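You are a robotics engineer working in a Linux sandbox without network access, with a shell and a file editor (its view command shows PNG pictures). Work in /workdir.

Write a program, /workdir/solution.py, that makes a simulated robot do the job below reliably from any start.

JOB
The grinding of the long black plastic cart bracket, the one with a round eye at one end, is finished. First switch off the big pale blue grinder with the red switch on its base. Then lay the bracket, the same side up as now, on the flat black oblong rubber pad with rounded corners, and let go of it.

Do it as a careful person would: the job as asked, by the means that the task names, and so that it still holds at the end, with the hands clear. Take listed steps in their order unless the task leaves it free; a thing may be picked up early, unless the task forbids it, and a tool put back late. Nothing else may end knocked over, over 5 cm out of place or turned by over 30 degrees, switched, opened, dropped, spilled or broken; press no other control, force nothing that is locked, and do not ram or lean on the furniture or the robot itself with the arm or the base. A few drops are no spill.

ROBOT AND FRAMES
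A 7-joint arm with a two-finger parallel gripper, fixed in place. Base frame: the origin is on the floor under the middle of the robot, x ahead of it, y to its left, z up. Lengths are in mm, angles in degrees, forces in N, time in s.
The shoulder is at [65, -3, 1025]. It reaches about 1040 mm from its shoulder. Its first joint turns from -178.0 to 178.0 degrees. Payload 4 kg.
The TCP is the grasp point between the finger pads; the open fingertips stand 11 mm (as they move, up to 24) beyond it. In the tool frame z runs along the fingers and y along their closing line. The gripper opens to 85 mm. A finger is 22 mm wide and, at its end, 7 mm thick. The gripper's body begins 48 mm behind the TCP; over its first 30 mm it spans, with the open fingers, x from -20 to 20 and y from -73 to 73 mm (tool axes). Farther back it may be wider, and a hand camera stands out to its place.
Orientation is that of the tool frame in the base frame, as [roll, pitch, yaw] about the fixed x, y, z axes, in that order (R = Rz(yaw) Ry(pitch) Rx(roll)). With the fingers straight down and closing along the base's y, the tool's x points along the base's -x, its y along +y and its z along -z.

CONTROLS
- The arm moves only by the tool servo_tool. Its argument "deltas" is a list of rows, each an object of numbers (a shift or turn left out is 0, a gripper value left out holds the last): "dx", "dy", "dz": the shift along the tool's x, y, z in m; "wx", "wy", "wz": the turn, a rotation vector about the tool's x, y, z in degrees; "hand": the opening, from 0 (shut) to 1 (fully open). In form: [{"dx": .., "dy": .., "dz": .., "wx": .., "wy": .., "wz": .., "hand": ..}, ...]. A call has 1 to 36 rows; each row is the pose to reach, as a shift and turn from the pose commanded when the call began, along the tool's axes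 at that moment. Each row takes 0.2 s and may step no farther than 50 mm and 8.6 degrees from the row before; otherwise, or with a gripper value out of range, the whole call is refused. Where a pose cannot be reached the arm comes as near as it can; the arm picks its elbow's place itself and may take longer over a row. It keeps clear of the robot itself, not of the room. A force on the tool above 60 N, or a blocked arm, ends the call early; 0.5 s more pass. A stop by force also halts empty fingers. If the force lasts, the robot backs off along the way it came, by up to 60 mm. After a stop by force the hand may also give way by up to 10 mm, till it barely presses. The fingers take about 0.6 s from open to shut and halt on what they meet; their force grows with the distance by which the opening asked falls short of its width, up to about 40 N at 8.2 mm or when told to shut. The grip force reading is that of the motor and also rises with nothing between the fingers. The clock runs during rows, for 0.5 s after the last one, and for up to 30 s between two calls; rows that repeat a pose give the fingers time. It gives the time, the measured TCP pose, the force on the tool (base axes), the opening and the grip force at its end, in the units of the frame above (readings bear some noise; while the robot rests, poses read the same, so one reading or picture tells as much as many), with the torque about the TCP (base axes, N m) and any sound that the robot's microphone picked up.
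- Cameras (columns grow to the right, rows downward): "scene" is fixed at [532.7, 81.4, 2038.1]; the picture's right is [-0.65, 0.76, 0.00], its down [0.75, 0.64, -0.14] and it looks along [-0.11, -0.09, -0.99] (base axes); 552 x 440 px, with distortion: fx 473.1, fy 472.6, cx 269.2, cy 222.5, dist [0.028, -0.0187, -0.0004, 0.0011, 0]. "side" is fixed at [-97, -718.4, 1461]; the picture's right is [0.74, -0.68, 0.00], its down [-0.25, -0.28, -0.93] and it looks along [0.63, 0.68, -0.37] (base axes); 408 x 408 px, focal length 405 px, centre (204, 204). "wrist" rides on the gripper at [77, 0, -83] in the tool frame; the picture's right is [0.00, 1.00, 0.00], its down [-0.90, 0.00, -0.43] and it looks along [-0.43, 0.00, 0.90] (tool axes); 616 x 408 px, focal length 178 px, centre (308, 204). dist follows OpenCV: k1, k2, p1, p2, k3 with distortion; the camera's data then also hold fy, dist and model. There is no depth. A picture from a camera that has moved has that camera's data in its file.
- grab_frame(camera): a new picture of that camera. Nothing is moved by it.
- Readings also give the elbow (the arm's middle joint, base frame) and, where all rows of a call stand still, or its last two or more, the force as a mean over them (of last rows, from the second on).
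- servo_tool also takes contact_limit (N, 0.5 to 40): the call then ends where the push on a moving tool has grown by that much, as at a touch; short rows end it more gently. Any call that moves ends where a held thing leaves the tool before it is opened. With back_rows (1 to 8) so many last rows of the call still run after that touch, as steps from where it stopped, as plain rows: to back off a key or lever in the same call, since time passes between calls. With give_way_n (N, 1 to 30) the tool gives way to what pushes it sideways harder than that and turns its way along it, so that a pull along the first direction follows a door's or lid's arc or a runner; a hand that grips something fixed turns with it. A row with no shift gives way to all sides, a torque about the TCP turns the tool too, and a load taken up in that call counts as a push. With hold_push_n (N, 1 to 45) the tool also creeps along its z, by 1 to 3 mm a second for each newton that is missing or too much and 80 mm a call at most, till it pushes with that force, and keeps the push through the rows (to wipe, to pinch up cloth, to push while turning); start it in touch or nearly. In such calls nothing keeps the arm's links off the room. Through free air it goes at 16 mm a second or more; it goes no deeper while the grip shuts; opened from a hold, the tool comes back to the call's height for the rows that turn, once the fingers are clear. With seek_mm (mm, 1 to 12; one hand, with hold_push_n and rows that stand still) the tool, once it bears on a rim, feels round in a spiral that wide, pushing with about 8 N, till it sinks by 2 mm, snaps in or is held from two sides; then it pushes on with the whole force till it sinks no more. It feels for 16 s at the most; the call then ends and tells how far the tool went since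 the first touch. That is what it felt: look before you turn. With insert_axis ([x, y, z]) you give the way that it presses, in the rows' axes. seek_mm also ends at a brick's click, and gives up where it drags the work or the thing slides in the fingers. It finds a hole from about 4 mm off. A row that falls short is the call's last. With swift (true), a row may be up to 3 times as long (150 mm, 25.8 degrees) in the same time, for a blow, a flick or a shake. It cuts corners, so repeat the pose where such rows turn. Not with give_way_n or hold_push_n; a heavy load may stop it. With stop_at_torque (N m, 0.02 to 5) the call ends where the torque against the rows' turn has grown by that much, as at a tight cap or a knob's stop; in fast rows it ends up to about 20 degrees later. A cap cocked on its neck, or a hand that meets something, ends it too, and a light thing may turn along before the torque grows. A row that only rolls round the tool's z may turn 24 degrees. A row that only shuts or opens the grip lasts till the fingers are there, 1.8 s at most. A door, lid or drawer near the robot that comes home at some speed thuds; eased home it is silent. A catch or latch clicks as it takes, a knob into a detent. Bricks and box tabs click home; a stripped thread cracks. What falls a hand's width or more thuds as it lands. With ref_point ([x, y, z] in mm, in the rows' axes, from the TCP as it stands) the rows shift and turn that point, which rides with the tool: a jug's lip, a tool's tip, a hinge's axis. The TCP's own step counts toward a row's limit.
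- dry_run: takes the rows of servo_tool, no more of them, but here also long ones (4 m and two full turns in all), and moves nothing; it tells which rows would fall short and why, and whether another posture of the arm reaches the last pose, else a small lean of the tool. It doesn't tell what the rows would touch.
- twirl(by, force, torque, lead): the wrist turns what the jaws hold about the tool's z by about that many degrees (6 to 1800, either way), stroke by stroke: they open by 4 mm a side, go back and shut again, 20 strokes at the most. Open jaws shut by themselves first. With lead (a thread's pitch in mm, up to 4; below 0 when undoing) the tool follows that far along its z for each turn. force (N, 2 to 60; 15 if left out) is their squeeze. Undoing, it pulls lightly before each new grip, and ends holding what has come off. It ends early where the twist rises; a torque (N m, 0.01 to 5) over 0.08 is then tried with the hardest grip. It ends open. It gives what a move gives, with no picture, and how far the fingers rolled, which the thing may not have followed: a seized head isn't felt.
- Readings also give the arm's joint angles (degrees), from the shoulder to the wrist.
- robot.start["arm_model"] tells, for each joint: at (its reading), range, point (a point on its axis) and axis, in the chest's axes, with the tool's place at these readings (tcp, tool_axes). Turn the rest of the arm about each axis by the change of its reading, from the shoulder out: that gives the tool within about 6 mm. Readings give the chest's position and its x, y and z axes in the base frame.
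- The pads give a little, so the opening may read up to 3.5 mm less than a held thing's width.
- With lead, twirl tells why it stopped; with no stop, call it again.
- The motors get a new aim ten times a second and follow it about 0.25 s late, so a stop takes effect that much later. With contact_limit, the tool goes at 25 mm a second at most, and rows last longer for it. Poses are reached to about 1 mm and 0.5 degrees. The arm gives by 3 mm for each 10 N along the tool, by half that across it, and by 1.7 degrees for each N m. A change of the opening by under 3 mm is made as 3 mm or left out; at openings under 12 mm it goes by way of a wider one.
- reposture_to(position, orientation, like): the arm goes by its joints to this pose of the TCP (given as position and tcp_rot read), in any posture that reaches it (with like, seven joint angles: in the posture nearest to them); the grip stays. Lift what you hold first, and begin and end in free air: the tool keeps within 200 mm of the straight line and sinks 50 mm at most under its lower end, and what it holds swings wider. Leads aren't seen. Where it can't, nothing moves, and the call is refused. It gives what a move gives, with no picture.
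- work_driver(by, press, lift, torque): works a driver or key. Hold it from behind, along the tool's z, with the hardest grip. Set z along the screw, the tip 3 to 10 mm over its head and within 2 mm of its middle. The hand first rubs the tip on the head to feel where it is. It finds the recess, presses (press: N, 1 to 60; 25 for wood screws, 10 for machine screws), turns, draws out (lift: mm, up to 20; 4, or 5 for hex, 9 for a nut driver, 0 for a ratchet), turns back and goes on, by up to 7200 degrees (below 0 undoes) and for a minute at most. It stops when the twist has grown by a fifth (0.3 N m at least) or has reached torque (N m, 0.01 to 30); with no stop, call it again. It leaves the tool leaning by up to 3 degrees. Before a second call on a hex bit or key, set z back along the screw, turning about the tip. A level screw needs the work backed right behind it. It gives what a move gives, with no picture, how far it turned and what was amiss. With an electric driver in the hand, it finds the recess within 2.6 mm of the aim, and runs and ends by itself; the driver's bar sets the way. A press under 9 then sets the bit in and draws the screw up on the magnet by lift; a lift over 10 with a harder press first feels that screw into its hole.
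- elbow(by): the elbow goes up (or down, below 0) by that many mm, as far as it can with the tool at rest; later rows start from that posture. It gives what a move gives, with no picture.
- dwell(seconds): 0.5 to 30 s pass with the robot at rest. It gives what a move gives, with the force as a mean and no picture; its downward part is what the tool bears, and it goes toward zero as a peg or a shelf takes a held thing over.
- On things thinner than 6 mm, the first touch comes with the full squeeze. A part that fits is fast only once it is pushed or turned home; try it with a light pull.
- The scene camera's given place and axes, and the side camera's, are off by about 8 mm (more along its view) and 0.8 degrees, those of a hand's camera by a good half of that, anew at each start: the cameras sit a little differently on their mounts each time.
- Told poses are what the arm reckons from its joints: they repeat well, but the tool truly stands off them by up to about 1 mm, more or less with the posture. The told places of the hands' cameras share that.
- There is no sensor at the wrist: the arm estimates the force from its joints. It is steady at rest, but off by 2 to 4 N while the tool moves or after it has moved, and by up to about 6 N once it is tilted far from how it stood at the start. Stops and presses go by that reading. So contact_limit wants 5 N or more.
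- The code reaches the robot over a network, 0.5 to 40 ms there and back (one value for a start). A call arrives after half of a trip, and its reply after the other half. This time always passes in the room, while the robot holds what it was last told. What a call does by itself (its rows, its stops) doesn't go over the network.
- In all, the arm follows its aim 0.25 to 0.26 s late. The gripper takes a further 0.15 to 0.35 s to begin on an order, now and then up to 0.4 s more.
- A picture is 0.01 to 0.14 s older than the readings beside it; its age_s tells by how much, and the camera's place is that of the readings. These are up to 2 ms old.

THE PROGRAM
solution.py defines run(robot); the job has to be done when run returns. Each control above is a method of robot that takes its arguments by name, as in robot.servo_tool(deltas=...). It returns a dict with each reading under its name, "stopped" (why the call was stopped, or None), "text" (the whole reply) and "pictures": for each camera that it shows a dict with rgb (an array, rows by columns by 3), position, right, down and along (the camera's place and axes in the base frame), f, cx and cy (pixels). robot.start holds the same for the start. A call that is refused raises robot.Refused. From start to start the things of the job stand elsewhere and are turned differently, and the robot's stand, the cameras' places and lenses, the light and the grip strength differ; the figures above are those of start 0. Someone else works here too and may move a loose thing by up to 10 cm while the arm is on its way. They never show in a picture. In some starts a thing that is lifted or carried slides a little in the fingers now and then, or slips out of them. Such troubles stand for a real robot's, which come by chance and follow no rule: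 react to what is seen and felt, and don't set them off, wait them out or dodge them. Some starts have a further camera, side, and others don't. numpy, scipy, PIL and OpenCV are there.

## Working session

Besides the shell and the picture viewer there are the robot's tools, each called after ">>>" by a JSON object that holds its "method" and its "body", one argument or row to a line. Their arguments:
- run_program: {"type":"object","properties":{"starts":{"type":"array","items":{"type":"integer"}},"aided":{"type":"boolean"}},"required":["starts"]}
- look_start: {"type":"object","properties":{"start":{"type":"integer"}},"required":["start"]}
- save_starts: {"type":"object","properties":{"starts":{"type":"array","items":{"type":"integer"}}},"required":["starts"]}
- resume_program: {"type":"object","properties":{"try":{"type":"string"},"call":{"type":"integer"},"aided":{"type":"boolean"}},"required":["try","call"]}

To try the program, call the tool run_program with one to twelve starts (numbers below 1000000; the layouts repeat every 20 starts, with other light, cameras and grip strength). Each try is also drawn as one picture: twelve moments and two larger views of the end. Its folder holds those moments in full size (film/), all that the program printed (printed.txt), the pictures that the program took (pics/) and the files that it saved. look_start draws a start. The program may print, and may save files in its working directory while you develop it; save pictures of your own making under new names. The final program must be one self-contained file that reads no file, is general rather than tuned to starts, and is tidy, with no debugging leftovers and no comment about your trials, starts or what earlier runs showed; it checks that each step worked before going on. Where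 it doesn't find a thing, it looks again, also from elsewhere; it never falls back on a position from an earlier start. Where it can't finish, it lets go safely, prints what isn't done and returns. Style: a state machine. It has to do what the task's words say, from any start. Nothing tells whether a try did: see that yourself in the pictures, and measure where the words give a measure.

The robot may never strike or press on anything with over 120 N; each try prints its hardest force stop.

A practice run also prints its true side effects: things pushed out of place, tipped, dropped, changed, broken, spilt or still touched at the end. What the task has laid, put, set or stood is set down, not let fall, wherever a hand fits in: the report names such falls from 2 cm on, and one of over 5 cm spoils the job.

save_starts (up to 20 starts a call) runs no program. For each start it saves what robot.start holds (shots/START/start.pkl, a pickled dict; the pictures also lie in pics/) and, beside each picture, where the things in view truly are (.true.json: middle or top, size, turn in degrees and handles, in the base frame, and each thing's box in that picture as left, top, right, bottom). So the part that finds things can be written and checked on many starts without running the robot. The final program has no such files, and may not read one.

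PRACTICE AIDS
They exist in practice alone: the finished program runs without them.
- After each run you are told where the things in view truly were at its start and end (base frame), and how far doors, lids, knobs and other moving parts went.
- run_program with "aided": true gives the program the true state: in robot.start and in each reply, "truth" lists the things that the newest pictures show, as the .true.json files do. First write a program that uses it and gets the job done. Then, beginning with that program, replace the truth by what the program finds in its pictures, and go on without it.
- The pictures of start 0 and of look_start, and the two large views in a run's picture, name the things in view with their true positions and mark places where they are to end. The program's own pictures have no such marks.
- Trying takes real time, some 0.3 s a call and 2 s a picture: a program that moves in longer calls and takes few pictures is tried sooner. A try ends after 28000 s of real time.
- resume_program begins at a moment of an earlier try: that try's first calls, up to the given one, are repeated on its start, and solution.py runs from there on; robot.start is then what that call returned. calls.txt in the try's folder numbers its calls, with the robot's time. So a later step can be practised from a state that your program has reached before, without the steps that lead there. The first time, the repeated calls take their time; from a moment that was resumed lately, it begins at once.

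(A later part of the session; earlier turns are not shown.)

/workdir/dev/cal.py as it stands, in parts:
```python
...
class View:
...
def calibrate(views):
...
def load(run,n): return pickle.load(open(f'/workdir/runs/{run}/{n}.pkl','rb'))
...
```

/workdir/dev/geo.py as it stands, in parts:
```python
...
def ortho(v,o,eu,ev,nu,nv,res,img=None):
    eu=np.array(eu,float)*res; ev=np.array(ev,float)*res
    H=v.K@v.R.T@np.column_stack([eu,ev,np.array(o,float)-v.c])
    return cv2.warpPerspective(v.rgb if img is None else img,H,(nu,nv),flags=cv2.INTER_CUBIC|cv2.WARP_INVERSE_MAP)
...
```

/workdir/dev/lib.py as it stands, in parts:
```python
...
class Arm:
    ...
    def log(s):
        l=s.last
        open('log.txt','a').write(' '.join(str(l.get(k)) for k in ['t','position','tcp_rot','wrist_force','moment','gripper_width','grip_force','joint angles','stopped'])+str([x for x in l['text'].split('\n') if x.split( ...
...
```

>>> {"method": "run_program", "body": {
  "starts": [2,3,4,5,6,7,8,10],
  "aided": true
}}

```text
start 2: the program ran to its end; ended at 84 s after 74 calls; force stops 0; side effects: none; picture: runs/005_start2/film.png
truly, at the start (base frame, mm): big grinder switch middle [573.0, 225.0, 952.0], turned to 25.0 degrees (shut -25.0, open 25.0); cracked cart bracket middle [525.0, 21.0, 1053.0], turned -90.0 degrees; rubber pad middle [587.0, -367.0, 908.0], turned -19.0 degrees; drill bit middle [556.0, -220.0, 902.0], turned 6.0 degrees; drill bit middle [554.0, -214.0, 902.0], turned 6.0 degrees; drill bit middle [553.0, -207.0, 902.0], turned 6.0 degrees; drill bit middle [552.0, -201.0, 902.0], turned 6.0 degrees; drill bit middle [551.0, -194.0, 902.0], turned 6.0 degrees; drill bit middle [550.0, -187.0, 902.0], turned 6.0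 degrees; drill bit middle [548.0, -181.0, 902.0], turned 6.0 degrees; big grinder right eye shield middle [661.0, 20.0, 1199.0], turned to 160.0 degrees (shut -48.0, open 160.0); hex nut middle [661.0, -202.0, 909.0], turned 17.0 degrees
truly, at the end (base frame, mm): big grinder switch middle [573.0, 225.0, 942.0], turned to -24.9 degrees (shut -25.0, open 25.0); cracked cart bracket middle [588.0, -361.0, 935.0], turned -90.0 degrees; rubber pad middle [587.0, -367.0, 908.0], turned -19.0 degrees; drill bit middle [556.0, -220.0, 902.0], turned 6.0 degrees; drill bit middle [554.0, -214.0, 902.0], turned 6.0 degrees; drill bit middle [553.0, -207.0, 902.0], turned 6.0 degrees; drill bit middle [552.0, -201.0, 902.0], turned 6.0 degrees; drill bit middle [551.0, -194.0, 902.0], turned 6.0 degrees; drill bit middle [550.0, -187.0, 902.0], turned 6.0 degrees; hex nut middle [661.0, -202.0, 909.0], turned 17.0 degrees; drill bit middle [548.0, -181.0, 902.0], turned 6.0 degrees; shallow tin middle [670.0, -194.0, 915.0], turned -90.0 degrees; washer middle [682.0, -192.0, 905.0], turned -149.0 degrees; hex nut middle [686.0, -179.0, 909.0], turned -165.0 degrees; steel shim middle [735.0, -320.0, 901.0], turned -66.0 degrees; brass cap middle [724.0, -139.0, 904.0], turned -90.0 degrees
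truly, parts that move: big grinder switch turns from -25 (shut) to 25 (open) degrees: 25 at the start, -24.9 to 25 on the way, -24.9 at the end; big grinder right eye shield turns from -48 (shut) to 160 (open) degrees: 160 at the start, 160 to 160 on the way, 160 at the end; big grinder left eye shield turns from -48 (shut) to 160 (open) degrees: -48 at the start, -48 to -48 on the way, -48 at the end; coarse grinding wheel turns from 0 (shut) to 360 (open) degrees: 324235 at the start, 324235 to 1.21391e+06 on the way, 1.21391e+06 at the end; fine grinding wheel turns from 0 (shut) to 360 (open) degrees: 403618 at the start, 403618 to 1.04728e+06 on the way, 1.04728e+06 at the end; small grinder right eye shield turns from -48 (shut) to 160 (open) degrees: 160 at the start, 160 to 160 on the way, 160 at the end; small grinding wheel turns from 0 (shut) to 360 (open) degrees: 0 at the start, 0 to 0 on the way, 0 at the end

start 3: the program ran to its end; ended at 70 s after 74 calls; force stops 0; side effects: none; picture: runs/005_start3/film.png
truly, at the start (base frame, mm): big grinder switch middle [623.0, 275.0, 952.0], turned to 25.0 degrees (shut -25.0, open 25.0); cracked cart bracket middle [575.0, 71.0, 1053.0], turned -90.0 degrees; rubber pad middle [668.0, -311.0, 908.0], turned -172.0 degrees; big grinder right eye shield middle [711.0, 70.0, 1199.0], turned to 160.0 degrees (shut -48.0, open 160.0); coarse grinding wheel middle [720.0, 70.0, 1062.0], turned to 128215.6 degrees (shut 0.0, open 360.0); big grinder left eye shield middle [613.0, 520.0, 1145.0], turned to -48.0 degrees (shut -48.0, open 160.0); backing pad middle [635.0, 28.0, 912.0], turned -90.0 degrees
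truly, at the end (base frame, mm): big grinder switch middle [623.0, 275.0, 942.0], turned to -24.9 degrees (shut -25.0, open 25.0); cracked cart bracket middle [669.0, -311.0, 935.0], turned -91.0 degrees; rubber pad middle [668.0, -311.0, 908.0], turned -172.0 degrees; hex nut middle [711.0, -152.0, 909.0], turned 17.0 degrees; shallow tin middle [720.0, -144.0, 915.0], turned -90.0 degrees; drill bit middle [606.0, -170.0, 902.0], turned 6.0 degrees; drill bit middle [604.0, -164.0, 902.0], turned 6.0 degrees; drill bit middle [603.0, -157.0, 902.0], turned 6.0 degrees; washer middle [732.0, -142.0, 905.0], turned -149.0 degrees; drill bit middle [602.0, -151.0, 902.0], turned 6.0 degrees; hex nut middle [736.0, -129.0, 909.0], turned -165.0 degrees; drill bit middle [601.0, -144.0, 902.0], turned 6.0 degrees; drill bit middle [600.0, -137.0, 902.0], turned 6.0 degrees; drill bit middle [598.0, -131.0, 902.0], turned 6.0 degrees; steel shim middle [785.0, -270.0, 901.0], turned -66.0 degrees; brass cap middle [774.0, -89.0, 904.0], turned -90.0 degrees
truly, parts that move: big grinder switch turns from -25 (shut) to 25 (open) degrees: 25 at the start, -24.9 to 25 on the way, -24.9 at the end; big grinder right eye shield turns from -48 (shut) to 160 (open) degrees: 160 at the start, 160 to 160 on the way, 160 at the end; coarse grinding wheel turns from 0 (shut) to 360 (open) degrees: 128216 at the start, 128216 to 1.00794e+06 on the way, 1.00794e+06 at the end; big grinder left eye shield turns from -48 (shut) to 160 (open) degrees: -48 at the start, -48 to -48 on the way, -48 at the end; fine grinding wheel turns from 0 (shut) to 360 (open) degrees: 336912 at the start, 336912 to 837358 on the way, 837358 at the end; small grinding wheel turns from 0 (shut) to 360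 (open) degrees: 0 at the start, 0 to 0 on the way, 0 at the end; small grinder right eye shield turns from -48 (shut) to 160 (open) degrees: 160 at the start, 160 to 160 on the way, 160 at the end

start 4: the program ran to its end; ended at 71 s after 74 calls; force stops 0; side effects: none; picture: runs/005_start4/film.png
truly, at the start (base frame, mm): big grinder switch middle [523.0, 225.0, 952.0], turned to 25.0 degrees (shut -25.0, open 25.0); cracked cart bracket middle [475.0, 21.0, 1053.0], turned -90.0 degrees; rubber pad middle [515.0, -329.0, 908.0], turned 19.0 degrees; big grinder right eye shield middle [611.0, 20.0, 1199.0], turned to 160.0 degrees (shut -48.0, open 160.0); coarse grinding wheel middle [620.0, 20.0, 1062.0], turned to 129255.2 degrees (shut 0.0, open 360.0); big grinder left eye shield middle [513.0, 470.0, 1145.0], turned to -48.0 degrees (shut -48.0, open 160.0); fine grinding wheel middle [620.0, 470.0, 1062.0], turned to 129255.2 degrees (shut 0.0, open 360.0); backing pad middle [535.0, -22.0, 912.0], turned -90.0 degrees
truly, at the end (base frame, mm): big grinder switch middle [523.0, 225.0, 942.0], turned to -24.9 degrees (shut -25.0, open 25.0); cracked cart bracket middle [515.0, -327.0, 935.0], turned -90.0 degrees; rubber pad middle [515.0, -329.0, 908.0], turned 19.0 degrees; drill bit middle [504.0, -214.0, 902.0], turned 6.0 degrees; drill bit middle [506.0, -220.0, 902.0], turned 6.0 degrees; drill bit middle [503.0, -207.0, 902.0], turned 6.0 degrees; drill bit middle [502.0, -200.0, 902.0], turned 6.0 degrees; drill bit middle [501.0, -194.0, 902.0], turned 6.0 degrees; drill bit middle [500.0, -187.0, 902.0], turned 6.0 degrees; drill bit middle [498.0, -181.0, 902.0], turned 6.0 degrees; hex nut middle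 [611.0, -202.0, 909.0], turned 17.0 degrees; shallow tin middle [620.0, -194.0, 915.0], turned -90.0 degrees; washer middle [632.0, -192.0, 905.0], turned -149.0 degrees; hex nut middle [636.0, -179.0, 909.0], turned -165.0 degrees; brass cap middle [674.0, -139.0, 904.0], turned -90.0 degrees; backing pad middle [535.0, -22.0, 912.0], turned -90.0 degrees
truly, parts that move: big grinder switch turns from -25 (shut) to 25 (open) degrees: 25 at the start, -24.9 to 25 on the way, -24.9 at the end; big grinder right eye shield turns from -48 (shut) to 160 (open) degrees: 160 at the start, 160 to 160 on the way, 160 at the end; coarse grinding wheel turns from 0 (shut) to 360 (open) degrees: 129255 at the start, 129255 to 979278 on the way, 979278 at the end; big grinder left eye shield turns from -48 (shut) to 160 (open) degrees: -48 at the start, -48 to -48 on the way, -48 at the end; fine grinding wheel turns from 0 (shut) to 360 (open) degrees: 129255 at the start, 129255 to 804016 on the way, 804016 at the end; small grinder right eye shield turns from -48 (shut) to 160 (open) degrees: 160 at the start, 160 to 160 on the way, 160 at the end; small grinding wheel turns from 0 (shut) to 360 (open) degrees: 0 at the start, 0 to 0 on the way, 0 at the end

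start 5: the program ran to its end; ended at 76 s after 74 calls; force stops 0; side effects: bracket doesn't lie flat; picture: runs/005_start5/film.png
truly, at the start (base frame, mm): big grinder switch middle [623.0, 225.0, 952.0], turned to 25.0 degrees (shut -25.0, open 25.0); cracked cart bracket middle [575.0, 21.0, 1053.0], turned -90.0 degrees; rubber pad middle [663.0, -416.0, 908.0], turned -98.0 degrees; drill bit middle [598.0, -181.0, 902.0], turned 6.0 degrees; drill bit middle [600.0, -187.0, 902.0], turned 6.0 degrees; drill bit middle [601.0, -194.0, 902.0], turned 6.0 degrees; drill bit middle [602.0, -200.0, 902.0], turned 6.0 degrees; drill bit middle [603.0, -207.0, 902.0], turned 6.0 degrees; drill bit middle [604.0, -214.0, 902.0], turned 6.0 degrees; drill bit middle [606.0, -220.0, 902.0], turned 6.0 degrees
truly, at the end (base frame, mm): big grinder switch middle [623.0, 225.0, 942.0], turned to -24.9 degrees (shut -25.0, open 25.0); cracked cart bracket middle [671.0, -325.0, 930.0], turned -89.0 degrees; rubber pad middle [663.0, -416.0, 908.0], turned -98.0 degrees; drill bit middle [606.0, -220.0, 902.0], turned 6.0 degrees; hex nut middle [711.0, -202.0, 909.0], turned 17.0 degrees; drill bit middle [604.0, -214.0, 902.0], turned 6.0 degrees; drill bit middle [603.0, -207.0, 902.0], turned 6.0 degrees; steel shim middle [786.0, -320.0, 901.0], turned -66.0 degrees; shallow tin middle [720.0, -194.0, 915.0], turned -90.0 degrees; drill bit middle [602.0, -200.0, 902.0], turned 6.0 degrees; drill bit middle [601.0, -194.0, 902.0], turned 6.0 degrees; washer middle [732.0, -191.0, 905.0], turned -149.0 degrees; drill bit middle [600.0, -187.0, 902.0], turned 6.0 degrees; tin can middle [799.0, -424.0, 967.0], turned -90.0 degrees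; drill bit middle [598.0, -181.0, 902.0], turned 6.0 degrees; hex nut middle [736.0, -179.0, 909.0], turned -165.0 degrees
truly, parts that move: big grinder switch turns from -25 (shut) to 25 (open) degrees: 25 at the start, -24.9 to 25 on the way, -24.9 at the end; big grinder left eye shield turns from -48 (shut) to 160 (open) degrees: -48 at the start, -48 to -48 on the way, -48 at the end; big grinder right eye shield turns from -48 (shut) to 160 (open) degrees: 160 at the start, 160 to 160 on the way, 160 at the end; coarse grinding wheel turns from 0 (shut) to 360 (open) degrees: 423566 at the start, 423566 to 1.15405e+06 on the way, 1.15405e+06 at the end; fine grinding wheel turns from 0 (shut) to 360 (open) degrees: 450578 at the start, 450578 to 983240 on the way, 983240 at the end; small grinding wheel turns from 0 (shut) to 360 (open) degrees: 0 at the start, 0 to 0 on the way, 0 at the end; small grinder right eye shield turns from -48 (shut) to 160 (open) degrees: 160 at the start, 160 to 160 on the way, 160 at the end

start 6: the program ran to its end; ended at 81 s after 74 calls; force stops 0; side effects: bracket was dropped, not set down; picture: runs/005_start6/film.png
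truly, at the start (base frame, mm): big grinder switch middle [523.0, 225.0, 952.0], turned to 25.0 degrees (shut -25.0, open 25.0); cracked cart bracket middle [475.0, 21.0, 1053.0], turned -90.0 degrees; rubber pad middle [564.0, -388.0, 908.0], turned -178.0 degrees; drill bit middle [503.0, -207.0, 902.0], turned 6.0 degrees; drill bit middle [502.0, -200.0, 902.0], turned 6.0 degrees; drill bit middle [504.0, -214.0, 902.0], turned 6.0 degrees; drill bit middle [501.0, -194.0, 902.0], turned 6.0 degrees; drill bit middle [506.0, -220.0, 902.0], turned 6.0 degrees; drill bit middle [500.0, -187.0, 902.0], turned 6.0 degrees; drill bit middle [498.0, -181.0, 902.0], turned 6.0 degrees; big grinder right eye shield middle [611.0, 20.0, 1199.0], turned to 160.0 degrees (shut -48.0, open 160.0)
truly, at the end (base frame, mm): big grinder switch middle [523.0, 225.0, 942.0], turned to -24.9 degrees (shut -25.0, open 25.0); cracked cart bracket middle [581.0, -304.0, 943.0], turned -89.0 degrees; rubber pad middle [564.0, -388.0, 908.0], turned -178.0 degrees; drill bit middle [506.0, -220.0, 902.0], turned 6.0 degrees; drill bit middle [504.0, -214.0, 902.0], turned 6.0 degrees; drill bit middle [503.0, -207.0, 902.0], turned 6.0 degrees; drill bit middle [502.0, -200.0, 902.0], turned 6.0 degrees; hex nut middle [610.0, -201.0, 909.0], turned 18.0 degrees; drill bit middle [501.0, -194.0, 902.0], turned 6.0 degrees; drill bit middle [500.0, -187.0, 902.0], turned 6.0 degrees; shallow tin middle [620.0, -193.0, 915.0], turned -89.0 degrees; drill bit middle [498.0, -181.0, 902.0], turned 6.0 degrees; washer middle [634.0, -187.0, 905.0], turned -150.0 degrees; hex nut middle [635.0, -171.0, 907.0], turned 177.0 degrees; steel shim middle [685.0, -320.0, 901.0], turned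 -66.0 degrees; tin can middle [699.0, -424.0, 967.0], turned -90.0 degrees
truly, parts that move: big grinder switch turns from -25 (shut) to 25 (open) degrees: 25 at the start, -24.9 to 25 on the way, -24.9 at the end; big grinder right eye shield turns from -48 (shut) to 160 (open) degrees: 160 at the start, 160 to 160 on the way, 160 at the end; big grinder left eye shield turns from -48 (shut) to 160 (open) degrees: -48 at the start, -48 to -48 on the way, -48 at the end; coarse grinding wheel turns from 0 (shut) to 360 (open) degrees: 320286 at the start, 320286 to 1.12266e+06 on the way, 1.12266e+06 at the end; fine grinding wheel turns from 0 (shut) to 360 (open) degrees: 320286 at the start, 320286 to 950917 on the way, 950917 at the end; small grinder right eye shield turns from -48 (shut) to 160 (open) degrees: 160 at the start, 160 to 160 on the way, 160 at the end; small grinding wheel turns from 0 (shut) to 360 (open) degrees: 0 at the start, 0 to 0 on the way, 0 at the end

start 7: the program ran to its end; ended at 82 s after 74 calls; force stops 0; side effects: none; picture: runs/005_start7/film.png
truly, at the start (base frame, mm): big grinder switch middle [623.0, 225.0, 952.0], turned to 25.0 degrees (shut -25.0, open 25.0); cracked cart bracket middle [575.0, 21.0, 1053.0], turned -90.0 degrees; rubber pad middle [642.0, -396.0, 908.0], turned 65.0 degrees; big grinder right eye shield middle [711.0, 20.0, 1199.0], turned to 160.0 degrees (shut -48.0, open 160.0); drill bit middle [598.0, -181.0, 902.0], turned 6.0 degrees; drill bit middle [600.0, -187.0, 902.0], turned 6.0 degrees; drill bit middle [601.0, -194.0, 902.0], turned 6.0 degrees; drill bit middle [602.0, -200.0, 902.0], turned 6.0 degrees; drill bit middle [603.0, -207.0, 902.0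], turned 6.0 degrees; drill bit middle [604.0, -214.0, 902.0], turned 6.0 degrees; drill bit middle [606.0, -220.0, 902.0], turned 6.0 degrees
truly, at the end (base frame, mm): big grinder switch middle [623.0, 225.0, 942.0], turned to -24.9 degrees (shut -25.0, open 25.0); cracked cart bracket middle [642.0, -397.0, 935.0], turned -110.0 degrees; rubber pad middle [642.0, -396.0, 908.0], turned 65.0 degrees; drill bit middle [606.0, -220.0, 902.0], turned 6.0 degrees; drill bit middle [604.0, -214.0, 902.0], turned 6.0 degrees; drill bit middle [603.0, -207.0, 902.0], turned 6.0 degrees; hex nut middle [711.0, -202.0, 909.0], turned 17.0 degrees; drill bit middle [602.0, -200.0, 902.0], turned 6.0 degrees; drill bit middle [601.0, -194.0, 902.0], turned 6.0 degrees; shallow tin middle [720.0, -194.0, 915.0], turned -90.0 degrees; drill bit middle [600.0, -187.0, 902.0], turned 6.0 degrees; drill bit middle [598.0, -181.0, 902.0], turned 6.0 degrees; washer middle [732.0, -191.0, 905.0], turned -149.0 degrees; steel shim middle [786.0, -320.0, 901.0], turned -66.0 degrees; tin can middle [799.0, -424.0, 967.0], turned -90.0 degrees; welding rod stub middle [794.0, -425.0, 941.0], turned -81.0 degrees
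truly, parts that move: big grinder switch turns from -25 (shut) to 25 (open) degrees: 25 at the start, -24.9 to 25 on the way, -24.9 at the end; big grinder right eye shield turns from -48 (shut) to 160 (open) degrees: 160 at the start, 160 to 160 on the way, 160 at the end; big grinder left eye shield turns from -48 (shut) to 160 (open) degrees: -48 at the start, -48 to -48 on the way, -48 at the end; coarse grinding wheel turns from 0 (shut) to 360 (open) degrees: 413177 at the start, 413177 to 1.16019e+06 on the way, 1.16019e+06 at the end; fine grinding wheel turns from 0 (shut) to 360 (open) degrees: 436657 at the start, 436657 to 999137 on the way, 999137 at the end; small grinding wheel turns from 0 (shut) to 360 (open) degrees: 0 at the start, 0 to 0 on the way, 0 at the end; small grinder right eye shield turns from -48 (shut) to 160 (open) degrees: 160 at the start, 160 to 160 on the way, 160 at the end

start 8: the program ran to its end; ended at 83 s after 74 calls; force stops 0; side effects: none; picture: runs/005_start8/film.png
truly, at the start (base frame, mm): big grinder switch middle [573.0, 175.0, 952.0], turned to 25.0 degrees (shut -25.0, open 25.0); cracked cart bracket middle [525.0, -29.0, 1053.0], turned -90.0 degrees; rubber pad middle [612.0, -464.0, 908.0], turned -24.0 degrees; drill bit middle [548.0, -231.0, 902.0], turned 6.0 degrees; drill bit middle [550.0, -237.0, 902.0], turned 6.0 degrees; drill bit middle [551.0, -244.0, 902.0], turned 6.0 degrees; drill bit middle [552.0, -250.0, 902.0], turned 6.0 degrees; drill bit middle [553.0, -257.0, 902.0], turned 6.0 degrees; drill bit middle [554.0, -264.0, 902.0], turned 6.0 degrees; drill bit middle [556.0, -270.0, 902.0], turned 6.0 degrees
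truly, at the end (base frame, mm): big grinder switch middle [573.0, 175.0, 942.0], turned to -24.9 degrees (shut -25.0, open 25.0); cracked cart bracket middle [613.0, -461.0, 935.0], turned -110.0 degrees; rubber pad middle [612.0, -464.0, 908.0], turned -24.0 degrees; hex nut middle [661.0, -252.0, 909.0], turned 17.0 degrees; drill bit middle [556.0, -270.0, 902.0], turned 6.0 degrees; shallow tin middle [670.0, -244.0, 915.0], turned -90.0 degrees; drill bit middle [554.0, -264.0, 902.0], turned 6.0 degrees; drill bit middle [553.0, -257.0, 902.0], turned 6.0 degrees; steel shim middle [736.0, -370.0, 901.0], turned -66.0 degrees; drill bit middle [552.0, -250.0, 902.0], turned 6.0 degrees; washer middle [682.0, -241.0, 905.0], turned -149.0 degrees; drill bit middle [551.0, -244.0, 902.0], turned 6.0 degrees; hex nut middle [686.0, -229.0, 909.0], turned -165.0 degrees; drill bit middle [550.0, -237.0, 902.0], turned 6.0 degrees; tin can middle [749.0, -474.0, 967.0], turned -90.0 degrees; drill bit middle [548.0, -231.0, 902.0], turned 6.0 degrees
truly, parts that move: big grinder switch turns from -25 (shut) to 25 (open) degrees: 25 at the start, -24.9 to 25 on the way, -24.9 at the end; big grinder left eye shield turns from -48 (shut) to 160 (open) degrees: -48 at the start, -48 to -48 on the way, -48 at the end; big grinder right eye shield turns from -48 (shut) to 160 (open) degrees: 160 at the start, 160 to 160 on the way, 160 at the end; fine grinding wheel turns from 0 (shut) to 360 (open) degrees: 317584 at the start, 317584 to 1.02241e+06 on the way, 1.02241e+06 at the end; coarse grinding wheel turns from 0 (shut) to 360 (open) degrees: 393436 at the start, 393436 to 1.19524e+06 on the way, 1.19524e+06 at the end; small grinder right eye shield turns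 from -48 (shut) to 160 (open) degrees: 160 at the start, 160 to 160 on the way, 160 at the end; small grinding wheel turns from 0 (shut) to 360 (open) degrees: 0 at the start, 0 to 0 on the way, 0 at the end

start 10: the program ran to its end; ended at 77 s after 74 calls; force stops 0; side effects: none; picture: runs/005_start10/film.png
truly, at the start (base frame, mm): big grinder switch middle [573.0, 275.0, 952.0], turned to 25.0 degrees (shut -25.0, open 25.0); cracked cart bracket middle [525.0, 71.0, 1053.0], turned -90.0 degrees; rubber pad middle [616.0, -327.0, 908.0], turned 110.0 degrees; big grinder right eye shield middle [661.0, 70.0, 1199.0], turned to 160.0 degrees (shut -48.0, open 160.0); coarse grinding wheel middle [670.0, 70.0, 1062.0], turned to 136116.2 degrees (shut 0.0, open 360.0); drill bit middle [548.0, -131.0, 902.0], turned 6.0 degrees; drill bit middle [550.0, -137.0, 902.0], turned 6.0 degrees; drill bit middle [551.0, -144.0, 902.0], turned 6.0 degrees; drill bit middle [552.0, -151.0, 902.0], turned 6.0 degrees; drill bit middle [553.0, -157.0, 902.0], turned 6.0 degrees; backing pad middle [585.0, 28.0, 912.0], turned -90.0 degrees; drill bit middle [554.0, -164.0, 902.0], turned 6.0 degrees; drill bit middle [556.0, -170.0, 902.0], turned 6.0 degrees; hex nut middle [661.0, -152.0, 909.0], turned 17.0 degrees; shallow tin middle [670.0, -144.0, 915.0], turned -90.0 degrees
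truly, at the end (base frame, mm): big grinder switch middle [573.0, 275.0, 942.0], turned to -24.9 degrees (shut -25.0, open 25.0); cracked cart bracket middle [616.0, -327.0, 935.0], turned -90.0 degrees; rubber pad middle [616.0, -327.0, 908.0], turned 110.0 degrees; hex nut middle [661.0, -152.0, 909.0], turned 17.0 degrees; shallow tin middle [670.0, -144.0, 915.0], turned -90.0 degrees; drill bit middle [556.0, -170.0, 902.0], turned 6.0 degrees; drill bit middle [554.0, -164.0, 902.0], turned 6.0 degrees; drill bit middle [553.0, -157.0, 902.0], turned 6.0 degrees; drill bit middle [552.0, -151.0, 902.0], turned 6.0 degrees; washer middle [682.0, -142.0, 905.0], turned -149.0 degrees; drill bit middle [551.0, -144.0, 902.0], turned 6.0 degrees; hex nut middle [686.0, -129.0, 909.0], turned -165.0 degrees; drill bit middle [550.0, -137.0, 902.0], turned 6.0 degrees; drill bit middle [548.0, -131.0, 902.0], turned 6.0 degrees; steel shim middle [735.0, -270.0, 901.0], turned -66.0 degrees; brass cap middle [724.0, -89.0, 904.0], turned -90.0 degrees
truly, parts that move: big grinder switch turns from -25 (shut) to 25 (open) degrees: 25 at the start, -24.9 to 25 on the way, -24.9 at the end; big grinder right eye shield turns from -48 (shut) to 160 (open) degrees: 160 at the start, 160 to 160 on the way, 160 at the end; coarse grinding wheel turns from 0 (shut) to 360 (open) degrees: 136116 at the start, 136116 to 1.10522e+06 on the way, 1.10522e+06 at the end; big grinder left eye shield turns from -48 (shut) to 160 (open) degrees: -48 at the start, -48 to -48 on the way, -48 at the end; fine grinding wheel turns from 0 (shut) to 360 (open) degrees: 392813 at the start, 392813 to 927818 on the way, 927818 at the end; small grinding wheel turns from 0 (shut) to 360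 (open) degrees: 0 at the start, 0 to 0 on the way, 0 at the end; small grinder right eye shield turns from -48 (shut) to 160 (open) degrees: 160 at the start, 160 to 160 on the way, 160 at the end
```

```bash
cd /workdir; cat > dev/lg.py <<'E'
import sys,re
for run in sys.argv[2:]:
    print('==',run); on=False
    for l in open(f'/workdir/runs/{run}/log.txt'):
        if l.startswith('# '+sys.argv[1]): on=True
        if not on: continue
        if l[0]=='#': print(l.strip()[:130]); continue
        g=re.match(r'(\S+) (\[.*?\]) (\[.*?\]) (\[.*?\]) (\[.*?\]) (\S+) (\S+) (\[.*?\]) (.*)',l)
        print(g[1],g[2],g[4],g[6],g[7],g[9][:220].replace('None[]',''))
E
python3 dev/lg.py grasp 005_start2 005_start5 005_start6; grep -h "g[0-6] " runs/005_start{4,8}/log.txt | cut -c1-70
```

```text
== 005_start2
# grasp
63.2 [524.5, 45.7, 1062.6] [1.6, 1.1, -1.1] 55.1 0.0 
64.7 [524.4, 45.7, 1062.9] [0.8, 0.5, -0.9] 35.9 43.3 None['mean force: [1.08, 0.62, -0.82]']
# g0 [('cracked ', [524.0, 21.0, 1053.0], -90.0, 0), ('rubber p', [587.0, -367.0, 908.0], -19.0, 0)]
65.5 [525.0, 44.6, 1073.6] [-0.3, 1.6, -4.3] 35.9 43.6 
# g1 [('cracked ', [525.0, 20.0, 1064.0], -90.0, 0), ('rubber p', [587.0, -367.0, 908.0], -19.0, 0)]
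66.8 [520.0, 45.0, 1077.0] [1.7, 1.9, -5.2] 35.9 43.6 
68.5 [520.2, -144.7, 1077.8] [1.4, 1.6, -4.1] 35.9 43.0 
# g2 [('cracked ', [524.0, -167.0, 1066.0], -90.0, 20), ('rubber p', [587.0, -367.0, 908.0], -19.0, 0)]
70.5 [582.9, -193.9, 1012.0] [2.0, 0.6, -3.6] 35.9 42.8 
# g3 [('cracked ', [583.0, -217.0, 1000.0], -90.0, 2), ('rubber p', [587.0, -367.0, 908.0], -19.0, 0)]
72.2 [557.4, -257.8, 1016.6] [2.2, 1.9, -2.3] 35.9 43.0 
# g4 [('cracked ', [557.0, -280.0, 1004.0], -90.0, 2), ('rubber p', [587.0, -367.0, 908.0], -19.0, 0)]
74.0 [607.0, -266.5, 1008.7] [-0.4, 0.5, -2.3] 35.9 43.3 
# g5 [('cracked ', [607.0, -289.0, 996.0], -90.0, 2), ('rubber p', [587.0, -367.0, 908.0], -19.0, 0)]
75.9 [587.8, -342.2, 958.9] [0.8, 1.7, -3.5] 35.6 41.8 
# g6 [('cracked ', [588.0, -362.0, 944.0], -90.0, 3), ('rubber p', [587.0, -367.0, 908.0], -19.0, 0)]
# down
77.3 [588.0, -342.7, 951.6] [2.6, 2.7, -2.6] 35.6 42.6 stopped in row 1: the force on the tool changed by as much as was asked; the commanded pose now lies on the row's line, as far along as the tool got["stopped in row 1: the force on the tool changed by as much as was aske
79.8 [587.2, -342.9, 952.2] [1.3, 1.9, -1.7] 59.5 0.0 None['mean force: [1.44, 2.02, -1.76]']
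80.9 [586.5, -298.3, 1021.5] [1.4, 2.7, -3.0] 59.5 0.1 
82.5 [586.8, -298.2, 1021.5] [1.1, 2.7, -2.8] 85.3 0.0 None['mean force: [1.13, 2.56, -2.71]']
# e0 [('cracked ', [588.0, -361.0, 935.0], -90.0, 0), ('rubber p', [587.0, -367.0, 908.0], -19.0, 0)]
83.4 [526.5, -262.2, 1056.5] [-0.2, 0.6, 0.5] 85.3 0.0 
# e1 [('cracked ', [588.0, -361.0, 935.0], -90.0, 0), ('rubber p', [587.0, -367.0, 908.0], -19.0, 0)]
84.4 [587.7, -253.5, 1046.9] [-0.1, -0.3, -1.7] 85.3 0.0 
# e2 [('cracked ', [588.0, -361.0, 935.0], -90.0, 0), ('rubber p', [587.0, -367.0, 908.0], -19.0, 0)]
== 005_start5
# grasp
60.5 [575.2, 44.9, 1061.7] [-0.2, 1.4, 1.4] 55.4 0.0 
62.5 [575.3, 45.1, 1061.7] [-3.3, 2.9, 0.8] 35.9 43.4 None['mean force: [-1.95, 2.42, 1.35]']
# g0 [('cracked ', [575.0, 21.0, 1053.0], -90.0, 0), ('rubber p', [663.0, -416.0, 908.0], -98.0, 0)]
63.2 [574.3, 44.9, 1073.7] [-1.5, 1.9, -2.4] 35.9 43.6 
# g1 [('cracked ', [574.0, 21.0, 1065.0], -90.0, 0), ('rubber p', [663.0, -416.0, 908.0], -98.0, 0)]
64.3 [570.3, 44.4, 1077.2] [-1.3, 2.0, -1.0] 35.9 43.3 
65.9 [571.2, -144.4, 1077.2] [-1.0, 1.1, -1.6] 35.9 42.7 
# g2 [('cracked ', [575.0, -166.0, 1066.0], -89.0, 20), ('rubber p', [663.0, -416.0, 908.0], -98.0, 0)]
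67.0 [632.6, -196.4, 1011.1] [-2.2, 1.2, -0.8] 35.9 42.6 
# g3 [('cracked ', [632.0, -218.0, 1000.0], -90.0, 2), ('rubber p', [663.0, -416.0, 908.0], -98.0, 0)]
68.1 [633.3, -305.0, 1019.8] [0.3, 1.4, -1.4] 35.5 41.4 
# g4 [('cracked ', [633.0, -321.0, 1003.0], -90.0, 4), ('rubber p', [663.0, -416.0, 908.0], -98.0, 0)]
69.0 [671.8, -313.5, 1009.7] [-1.2, 1.4, -1.7] 35.5 41.1 None['out of reach, approached as far as the arm can: row 2 (row 2: joint 1 at its end (1 is at the shoulder); short by 12.0 mm and 0.0 degrees)']
# g5 [('cracked ', [672.0, -329.0, 993.0], -90.0, 4), ('rubber p', [663.0, -416.0, 908.0], -98.0, 0)]
69.8 [670.6, -314.1, 1009.3] [-1.4, 1.8, -0.7] 35.5 41.5 None['out of reach, approached as far as the arm can: row 1 (row 1: joint 1 at its end (1 is at the shoulder); short by 30.0 mm and 6.0 degrees)']
# g6 [('cracked ', [671.0, -330.0, 993.0], -90.0, 4), ('rubber p', [663.0, -416.0, 908.0], -98.0, 0)]
# down
70.5 [671.1, -314.3, 1007.5] [-3.2, 0.8, -0.5] 35.5 41.2 None['out of reach, approached as far as the arm can: row 1 (row 1: joint 1 at its end (1 is at the shoulder); short by 35.0 mm and 6.0 degrees)']
72.0 [670.9, -314.8, 1007.9] [-2.1, 0.7, 2.6] 60.5 0.0 None['mean force: [-2.07, 0.84, 1.6]']
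72.7 [670.9, -314.8, 1007.8] [-1.9, 0.7, 2.7] 60.5 0.0 None['out of reach, approached as far as the arm can: row 1 (row 1: joint 1 at its end (1 is at the shoulder); short by 14.0 mm and 7.0 degrees)']
74.2 [670.9, -314.8, 1007.8] [-2.1, 0.7, 2.6] 85.0 0.0 None['mean force: [-1.97, 0.73, 2.69]']
# e0 [('cracked ', [671.0, -325.0, 930.0], -89.0, 6), ('rubber p', [663.0, -416.0, 908.0], -98.0, 0)]
75.0 [664.0, -312.9, 1014.1] [-1.1, -0.2, -0.4] 85.0 0.0 None['out of reach, approached as far as the arm can: row 1 (row 1: joint 1 at its end (1 is at the shoulder); short by 16.0 mm and 4.0 degrees)']
# e1 [('cracked ', [671.0, -325.0, 930.0], -89.0, 6), ('rubber p', [663.0, -416.0, 908.0], -98.0, 0)]
75.7 [663.3, -312.6, 1015.3] [-2.2, 2.2, -0.3] 85.0 0.0 None['out of reach, approached as far as the arm can: row 1 (row 1: joint 1 at its end (1 is at the shoulder); short by 11.0 mm and 6.0 degrees)']
# e2 [('cracked ', [671.0, -325.0, 930.0], -89.0, 6), ('rubber p', [663.0, -416.0, 908.0], -98.0, 0)]
== 005_start6
# grasp
58.8 [475.3, 45.2, 1062.2] [1.5, 1.0, 1.0] 55.1 0.0 
60.8 [474.9, 45.0, 1062.1] [1.1, 0.9, 1.2] 35.9 31.5 None['mean force: [1.29, 1.03, 0.98]']
# g0 [('cracked ', [475.0, 21.0, 1053.0], -90.0, 0), ('rubber p', [564.0, -388.0, 908.0], -178.0, 0)]
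61.7 [474.9, 45.3, 1074.0] [2.1, 0.2, -1.3] 35.9 31.4 
# g1 [('cracked ', [475.0, 21.0, 1065.0], -90.0, 0), ('rubber p', [564.0, -388.0, 908.0], -178.0, 0)]
63.6 [470.6, 44.7, 1076.9] [2.1, 0.1, -3.6] 35.9 31.9 
65.2 [470.7, -145.0, 1076.7] [2.2, 0.1, -3.2] 35.9 31.9 
# g2 [('cracked ', [474.0, -169.0, 1068.0], -90.0, 20), ('rubber p', [564.0, -388.0, 908.0], -178.0, 0)]
67.2 [532.4, -194.7, 1012.5] [1.8, 0.1, -1.0] 35.9 31.8 
# g3 [('cracked ', [533.0, -219.0, 1003.0], -90.0, 0), ('rubber p', [564.0, -388.0, 908.0], -178.0, 0)]
68.3 [534.9, -278.3, 1018.9] [1.4, 0.8, -2.1] 35.9 31.2 
# g4 [('cracked ', [535.0, -302.0, 1010.0], -90.0, 0), ('rubber p', [564.0, -388.0, 908.0], -178.0, 0)]
69.3 [583.3, -288.5, 1007.4] [0.4, 1.4, -1.9] 35.9 31.5 
# g5 [('cracked ', [584.0, -312.0, 998.0], -90.0, 0), ('rubber p', [564.0, -388.0, 908.0], -178.0, 0)]
72.1 [584.2, -280.3, 1020.4] [1.7, 0.5, -1.7] 35.9 31.8 stopped in row 1: the arm was blocked; the commanded pose is now the measured one['the forearm leant on something, up to 58 N', 'hardest press of base, trunk or arm so far: 58 N', 'stops so far: 1', 'stopped in row 1: th
# g6 [('cracked ', [585.0, -304.0, 1011.0], -90.0, 2), ('rubber p', [564.0, -388.0, 908.0], -178.0, 0)]
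# down
73.4 [584.9, -280.4, 1020.4] [1.8, 0.6, -1.8] 35.9 31.7 stopped in row 1: the arm was blocked (forearm on something outside); the commanded pose is now the measured one['the forearm leant on something, up to 71 N', 'hardest press of base, trunk or arm so far: 71 N', 'stops so
75.0 [584.9, -281.2, 1021.5] [1.9, 0.9, 0.1] 60.5 0.0 None['mean force: [1.82, 0.8, -0.52]', 'the forearm leant on something, up to 45 N', 'hardest press of base, trunk or arm so far: 71 N', 'stops so far: 2']
76.5 [573.2, -280.1, 1024.1] [2.7, 1.4, 0.3] 60.5 0.1 stopped in row 2: the arm was blocked (forearm on something outside); the commanded pose is now the measured one['the forearm leant on something, up to 61 N', 'hardest press of base, trunk or arm so far: 71 N', 'stops so
78.3 [573.2, -280.1, 1024.1] [2.7, 1.4, 0.2] 85.3 0.0 None['mean force: [2.69, 1.4, 0.11]', 'hardest press of base, trunk or arm so far: 71 N', 'stops so far: 3']
# e0 [('cracked ', [581.0, -304.0, 943.0], -89.0, 6), ('rubber p', [564.0, -388.0, 908.0], -178.0, 0)]
80.2 [513.4, -285.6, 1055.9] [0.8, 0.2, -0.1] 85.3 0.0 None['hardest press of base, trunk or arm so far: 71 N', 'stops so far: 3']
# e1 [('cracked ', [581.0, -304.0, 943.0], -89.0, 6), ('rubber p', [564.0, -388.0, 908.0], -178.0, 0)]
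81.2 [545.6, -278.9, 1052.1] [1.1, 0.2, 0.4] 85.3 0.1 stopped in row 2: the arm was blocked (forearm on something outside); the commanded pose is now the measured one['the forearm leant on something, up to 24 N', 'hardest press of base, trunk or arm so far: 71 N', 'stops so
# e2 [('cracked ', [581.0, -304.0, 943.0], -89.0, 6), ('rubber p', [564.0, -388.0, 908.0], -178.0, 0)]
# g0 [('cracked ', [475.0, 21.0, 1053.0], -90.0, 0), ('rubber p', [515
# g1 [('cracked ', [474.0, 20.0, 1063.0], -90.0, 1), ('rubber p', [515
# g2 [('cracked ', [474.0, -169.0, 1067.0], -90.0, 19), ('rubber p', [
# g3 [('cracked ', [533.0, -219.0, 1003.0], -90.0, 0), ('rubber p', [5
# g4 [('cracked ', [484.0, -242.0, 1006.0], -90.0, 2), ('rubber p', [5
# g5 [('cracked ', [535.0, -252.0, 994.0], -90.0, 2), ('rubber p', [51
# g6 [('cracked ', [515.0, -327.0, 946.0], -90.0, 2), ('rubber p', [51
# g0 [('cracked ', [524.0, -29.0, 1053.0], -90.0, 0), ('rubber p', [61
# g1 [('cracked ', [525.0, -28.0, 1064.0], -90.0, 0), ('rubber p', [61
# g2 [('cracked ', [523.0, -219.0, 1069.0], -90.0, 20), ('rubber p', [
# g3 [('cracked ', [584.0, -269.0, 1002.0], -90.0, 0), ('rubber p', [6
# g4 [('cracked ', [580.0, -378.0, 1009.0], -89.0, 0), ('rubber p', [6
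# g5 [('cracked ', [633.0, -387.0, 998.0], -89.0, 0), ('rubber p', [61
# g6 [('cracked ', [614.0, -461.0, 945.0], -110.0, 3), ('rubber p', [6
```

```bash
cd /workdir; python3 - <<'E'
import re
for run in ['005_start5','005_start6']:
    print('==',run)
    for i,l in enumerate([l for l in open(f'/workdir/runs/{run}/log.txt') if l[0]!='#']):
        g=re.match(r'(\S+) (\[.*?\]) (\[.*?\]) (\[.*?\]) (\[.*?\]) (\S+) (\S+) (\[.*?\]) (.*)',l)
        if i<10 or i in (12,17,18,19,20,22,24,26,28,31,35,37,38): print(i,g[2],g[8])
E
python3 -c "
import pickle,numpy as np
for s in [0,5,6,12]:
    m=pickle.load(open(f'shots/{s}/start.pkl','rb'))['arm_model']; print(m['at'],m['range'][0],m['point'][:2],m['axis'][0])"
```

```text
== 005_start5
0 [315.1, -205.9, 1230.1] [-21.2, 3.4, 20.0, 69.2, -1.2, 107.6, -139.2]
1 [315.6, -206.3, 1230.6] [-87.5, 9.0, -59.8, 67.2, 8.0, 108.0, 120.8]
2 [321.0, 200.1, 1229.2] [-85.8, -22.6, -81.1, 67.1, -24.9, 114.7, 84.5]
3 [332.5, 199.7, 1181.7] [-2.5, -21.9, -42.6, 104.1, 11.2, 63.2, 135.7]
4 [332.5, 300.2, 1180.1] [-30.4, -13.3, -85.3, 92.4, 19.5, 68.4, 118.5]
5 [505.0, 227.0, 1063.5] [-88.6, -16.2, -113.3, 106.3, 5.3, 33.4, 146.4]
6 [505.0, 274.7, 1062.7] [-88.9, -21.6, -116.1, 100.8, 2.0, 36.7, 144.1]
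7 [499.5, 209.7, 1051.4] [-119.7, -1.8, -138.9, 126.1, -57.2, 6.8, 176.3]
8 [499.5, 207.4, 1051.2] [-114.7, -1.9, -134.5, 125.4, -41.7, 6.8, 160.8]
9 [565.3, 195.1, 1013.1] [-115.3, -20.3, -132.2, 107.7, -2.2, 22.7, 158.6]
12 [599.0, 225.0, 995.0] [-128.9, -29.8, -140.8, 87.5, -14.1, 45.6, 168.0]
17 [565.3, 294.0, 1013.9] [-105.6, -29.6, -128.8, 96.8, -4.4, 30.5, 148.9]
18 [393.7, 225.4, 1171.7] [-111.3, -18.8, -122.4, 67.9, -15.9, 101.2, 119.8]
19 [393.9, 224.5, 1171.8] [-103.7, -40.5, -73.6, 67.6, -44.3, 117.3, -79.3]
20 [475.4, 105.9, 1131.8] [-114.5, -49.9, -82.3, 64.9, -24.4, 104.4, -71.3]
22 [534.8, 55.4, 1141.9] [-127.3, -50.0, -86.4, 56.2, -26.2, 104.3, -67.9]
24 [652.8, -240.3, 1110.0] [-171.8, -54.9, -99.3, 36.1, -35.2, 95.8, -52.6]
26 [600.4, -337.9, 1107.5] [-175.3, -57.4, -83.7, 48.7, -49.3, 90.4, -34.4]
28 [534.8, 84.9, 1141.3] [-127.8, -57.7, -71.4, 52.5, -39.6, 112.8, -63.6]
31 [575.3, 45.1, 1061.7] [-131.2, -64.0, -74.8, 60.8, -43.9, 102.4, -61.4]
35 [632.6, -196.4, 1011.1] [-156.7, -64.6, -85.0, 61.6, -47.3, 85.0, -45.6]
37 [671.8, -313.5, 1009.7] [-175.6, -67.1, -86.6, 43.4, -54.1, 87.7, -44.8]
38 [670.6, -314.1, 1009.3] [-175.5, -67.1, -86.6, 43.8, -54.1, 87.5, -44.6]
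== 005_start6
0 [285.3, -245.4, 1252.8] [-27.6, 5.5, 23.9, 62.7, -2.3, 112.3, -129.6]
1 [284.6, -245.3, 1253.0] [-92.1, 11.4, -60.0, 60.9, 10.6, 112.8, 127.1]
2 [324.0, 199.7, 1229.9] [-86.9, -22.2, -83.0, 66.4, -24.1, 114.6, 83.6]
3 [332.5, 200.0, 1181.9] [-42.5, 21.9, -133.2, 104.0, 53.8, 92.3, 89.1]
4 [332.6, 300.2, 1181.1] [-39.3, -4.2, -105.9, 92.2, 32.2, 73.6, 106.7]
5 [405.2, 225.4, 1062.7] [-45.2, -1.5, -96.0, 115.9, 39.5, 45.3, 104.9]
6 [405.4, 275.4, 1063.0] [-62.3, -12.8, -108.2, 110.0, 23.7, 42.1, 116.4]
7 [397.8, 196.3, 1048.2] [-70.8, 25.3, -125.4, 141.9, 97.4, 35.7, 6.2]
8 [385.7, 160.7, 1063.1] [-67.9, -12.3, -112.0, 109.7, 30.1, 62.0, 86.1]
9 [464.5, 194.6, 1013.3] [-90.0, -10.0, -120.9, 120.1, 27.5, 25.0, 124.1]
12 [498.8, 224.9, 995.8] [-117.8, -18.2, -141.7, 103.7, 0.4, 39.6, 152.1]
17 [464.7, 295.5, 1013.3] [-92.1, -19.7, -131.6, 108.7, 22.1, 31.5, 118.9]
18 [292.7, 224.2, 1172.0] [-88.8, -3.7, -124.9, 81.0, -3.0, 96.4, 98.5]
19 [293.4, 223.9, 1172.1] [-68.3, -13.3, -90.0, 80.5, -13.6, 99.0, -113.8]
20 [374.8, 105.0, 1132.1] [-96.3, -27.9, -103.0, 81.2, 2.5, 96.7, -96.9]
22 [435.3, 55.9, 1142.6] [-110.1, -29.1, -105.8, 76.2, 1.8, 93.7, -87.7]
24 [553.2, -240.2, 1110.9] [-161.3, -36.3, -117.4, 66.7, -7.3, 76.3, -56.0]
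26 [542.7, -351.6, 1100.1] [-175.5, -40.5, -115.5, 62.8, -15.9, 73.3, -42.9]
28 [435.2, 85.1, 1142.4] [-107.4, -37.1, -95.0, 72.9, -7.4, 97.6, -82.1]
31 [474.9, 45.0, 1062.1] [-114.6, -41.8, -98.9, 82.1, -11.7, 83.7, -78.8]
35 [532.4, -194.7, 1012.5] [-148.1, -42.4, -108.0, 85.6, -15.4, 62.5, -56.2]
37 [583.3, -288.5, 1007.4] [-166.2, -48.0, -114.1, 71.1, -20.3, 65.2, -49.7]
38 [584.2, -280.3, 1020.4] [-164.1, -73.2, -64.3, 71.9, -68.5, 91.3, -24.6]
[60.48, 5.75, 0.88, 66.8, -0.08, 107.41, 120.39] [-175.0, 175.0] [[60.0, 0.0, -128.4], [64.7, -2.7, 0.0]] [0.0, 0.0, 1.0]
[-21.14, 3.35, 19.98, 69.65, -1.19, 107.18, -139.28] [-175.0, 175.0] [[60.0, 0.0, -128.4], [58.1, -5.0, 0.0]] [0.0, 0.0, 1.0]
[-27.59, 5.49, 23.87, 62.68, -2.32, 112.3, -129.58] [-175.0, 175.0] [[60.0, 0.0, -128.4], [57.5, -4.8, 0.0]] [0.0, 0.0, 1.0]
[115.2, -22.54, 74.15, 72.36, 23.49, 112.22, 147.04] [-175.0, 175.0] [[60.0, 0.0, -128.4], [64.9, 2.3, 0.0]] [0.0, 0.0, 1.0]
```

```bash
cd /workdir; cat > dev/data.py <<'E'
import sys,os,json,io,contextlib; sys.path.insert(0,'/workdir/dev')
import numpy as np, pickle, cv2
import cal
from cal import load
def mount(run):
    f=f'/workdir/runs/{run}/mount.npy'
    if not os.path.exists(f):
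        np.save(f,cal.calibrate([cal.View(load(run,n)['pic']) for n in ['c0','c1','c3','c5']]))
    return np.load(f)
def views(run,names): return [cal.View(load(run,n)['pic'],mount(run)) for n in names]
def tr(run,n,name):
    return [t for t in load(run,n)['truth'] if t['name']==name][0]
RUNS=[f'005_start{s}' for s in [2,3,4,5,6,7,8,10]]
E
python3 - <<'E'
import sys; sys.path.insert(0,'/workdir/dev')
from data import *
from geo import ortho
rows=[]
for run in RUNS:
    V=views(run,['p0','p1','p2','p3','g4','g5']); print(run,mount(run).round(2))
    c=np.array(tr(run,'p2','rubber pad')['centre'])
    rows.append(np.hstack([ortho(v,[c[0]-110,c[1]-110,916],[0,1,0],[1,0,0],220,200,1) for v in V]))
im=np.vstack(rows)
cv2.imwrite('/workdir/pics/a.png',((im[:,:,::-1]/255.)**0.7*300).clip(0,255).astype(np.uint8))
E
```

```text
tracks 500 [241 153 175]
med [0.21, 0.24, 0.18] sd [0.09 0.11 0.09 0.01 0.01 0.01]
005_start2 [-1.04  2.51 -0.54 -0.3   0.28  0.13]
tracks 500 [222 141 166]
med [0.58, 0.21, 0.22] sd [0.09 0.11 0.09 0.02 0.01 0.02]
005_start3 [ 0.97  1.94  8.1   0.5  -0.1  -0.27]
tracks 500 [203 149 155]
med [0.14, 0.19, 0.2] sd [0.1  0.11 0.1  0.01 0.01 0.02]
005_start4 [ 0.74  1.9  -8.84 -0.02  0.06  0.1 ]
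tracks 500 [188 174 172]
med [0.13, 0.21, 0.19] sd [0.09 0.11 3.94 0.01 0.01 0.06]
005_start5 [-2.85  2.01  6.86 -0.1  -0.11  0.17]
tracks 500 [178 120 135]
med [0.17, 0.23, 0.2] sd [0.1  0.13 0.1  0.02 0.01 0.02]
005_start6 [ 1.25 -1.24  0.29  0.17  0.2   0.15]
tracks 500 [199 125 157]
med [0.21, 0.22, 0.19] sd [0.1  0.14 0.11 0.01 0.01 0.02]
005_start7 [ 0.41  0.8  -4.63 -0.16  0.44  0.15]
tracks 500 [241 160 179]
med [0.13, 0.15, 0.2] sd [0.08 0.1  0.08 0.01 0.01 0.01]
005_start8 [ 2.7   1.18 11.82  0.46  0.04  0.09]
tracks 500 [157 102 112]
med [0.14, 0.26, 0.48] sd [0.12 0.15 0.13 0.02 0.02 0.03]
005_start10 [-0.9   1.16 -1.01  0.59 -0.22 -0.9 ]
```

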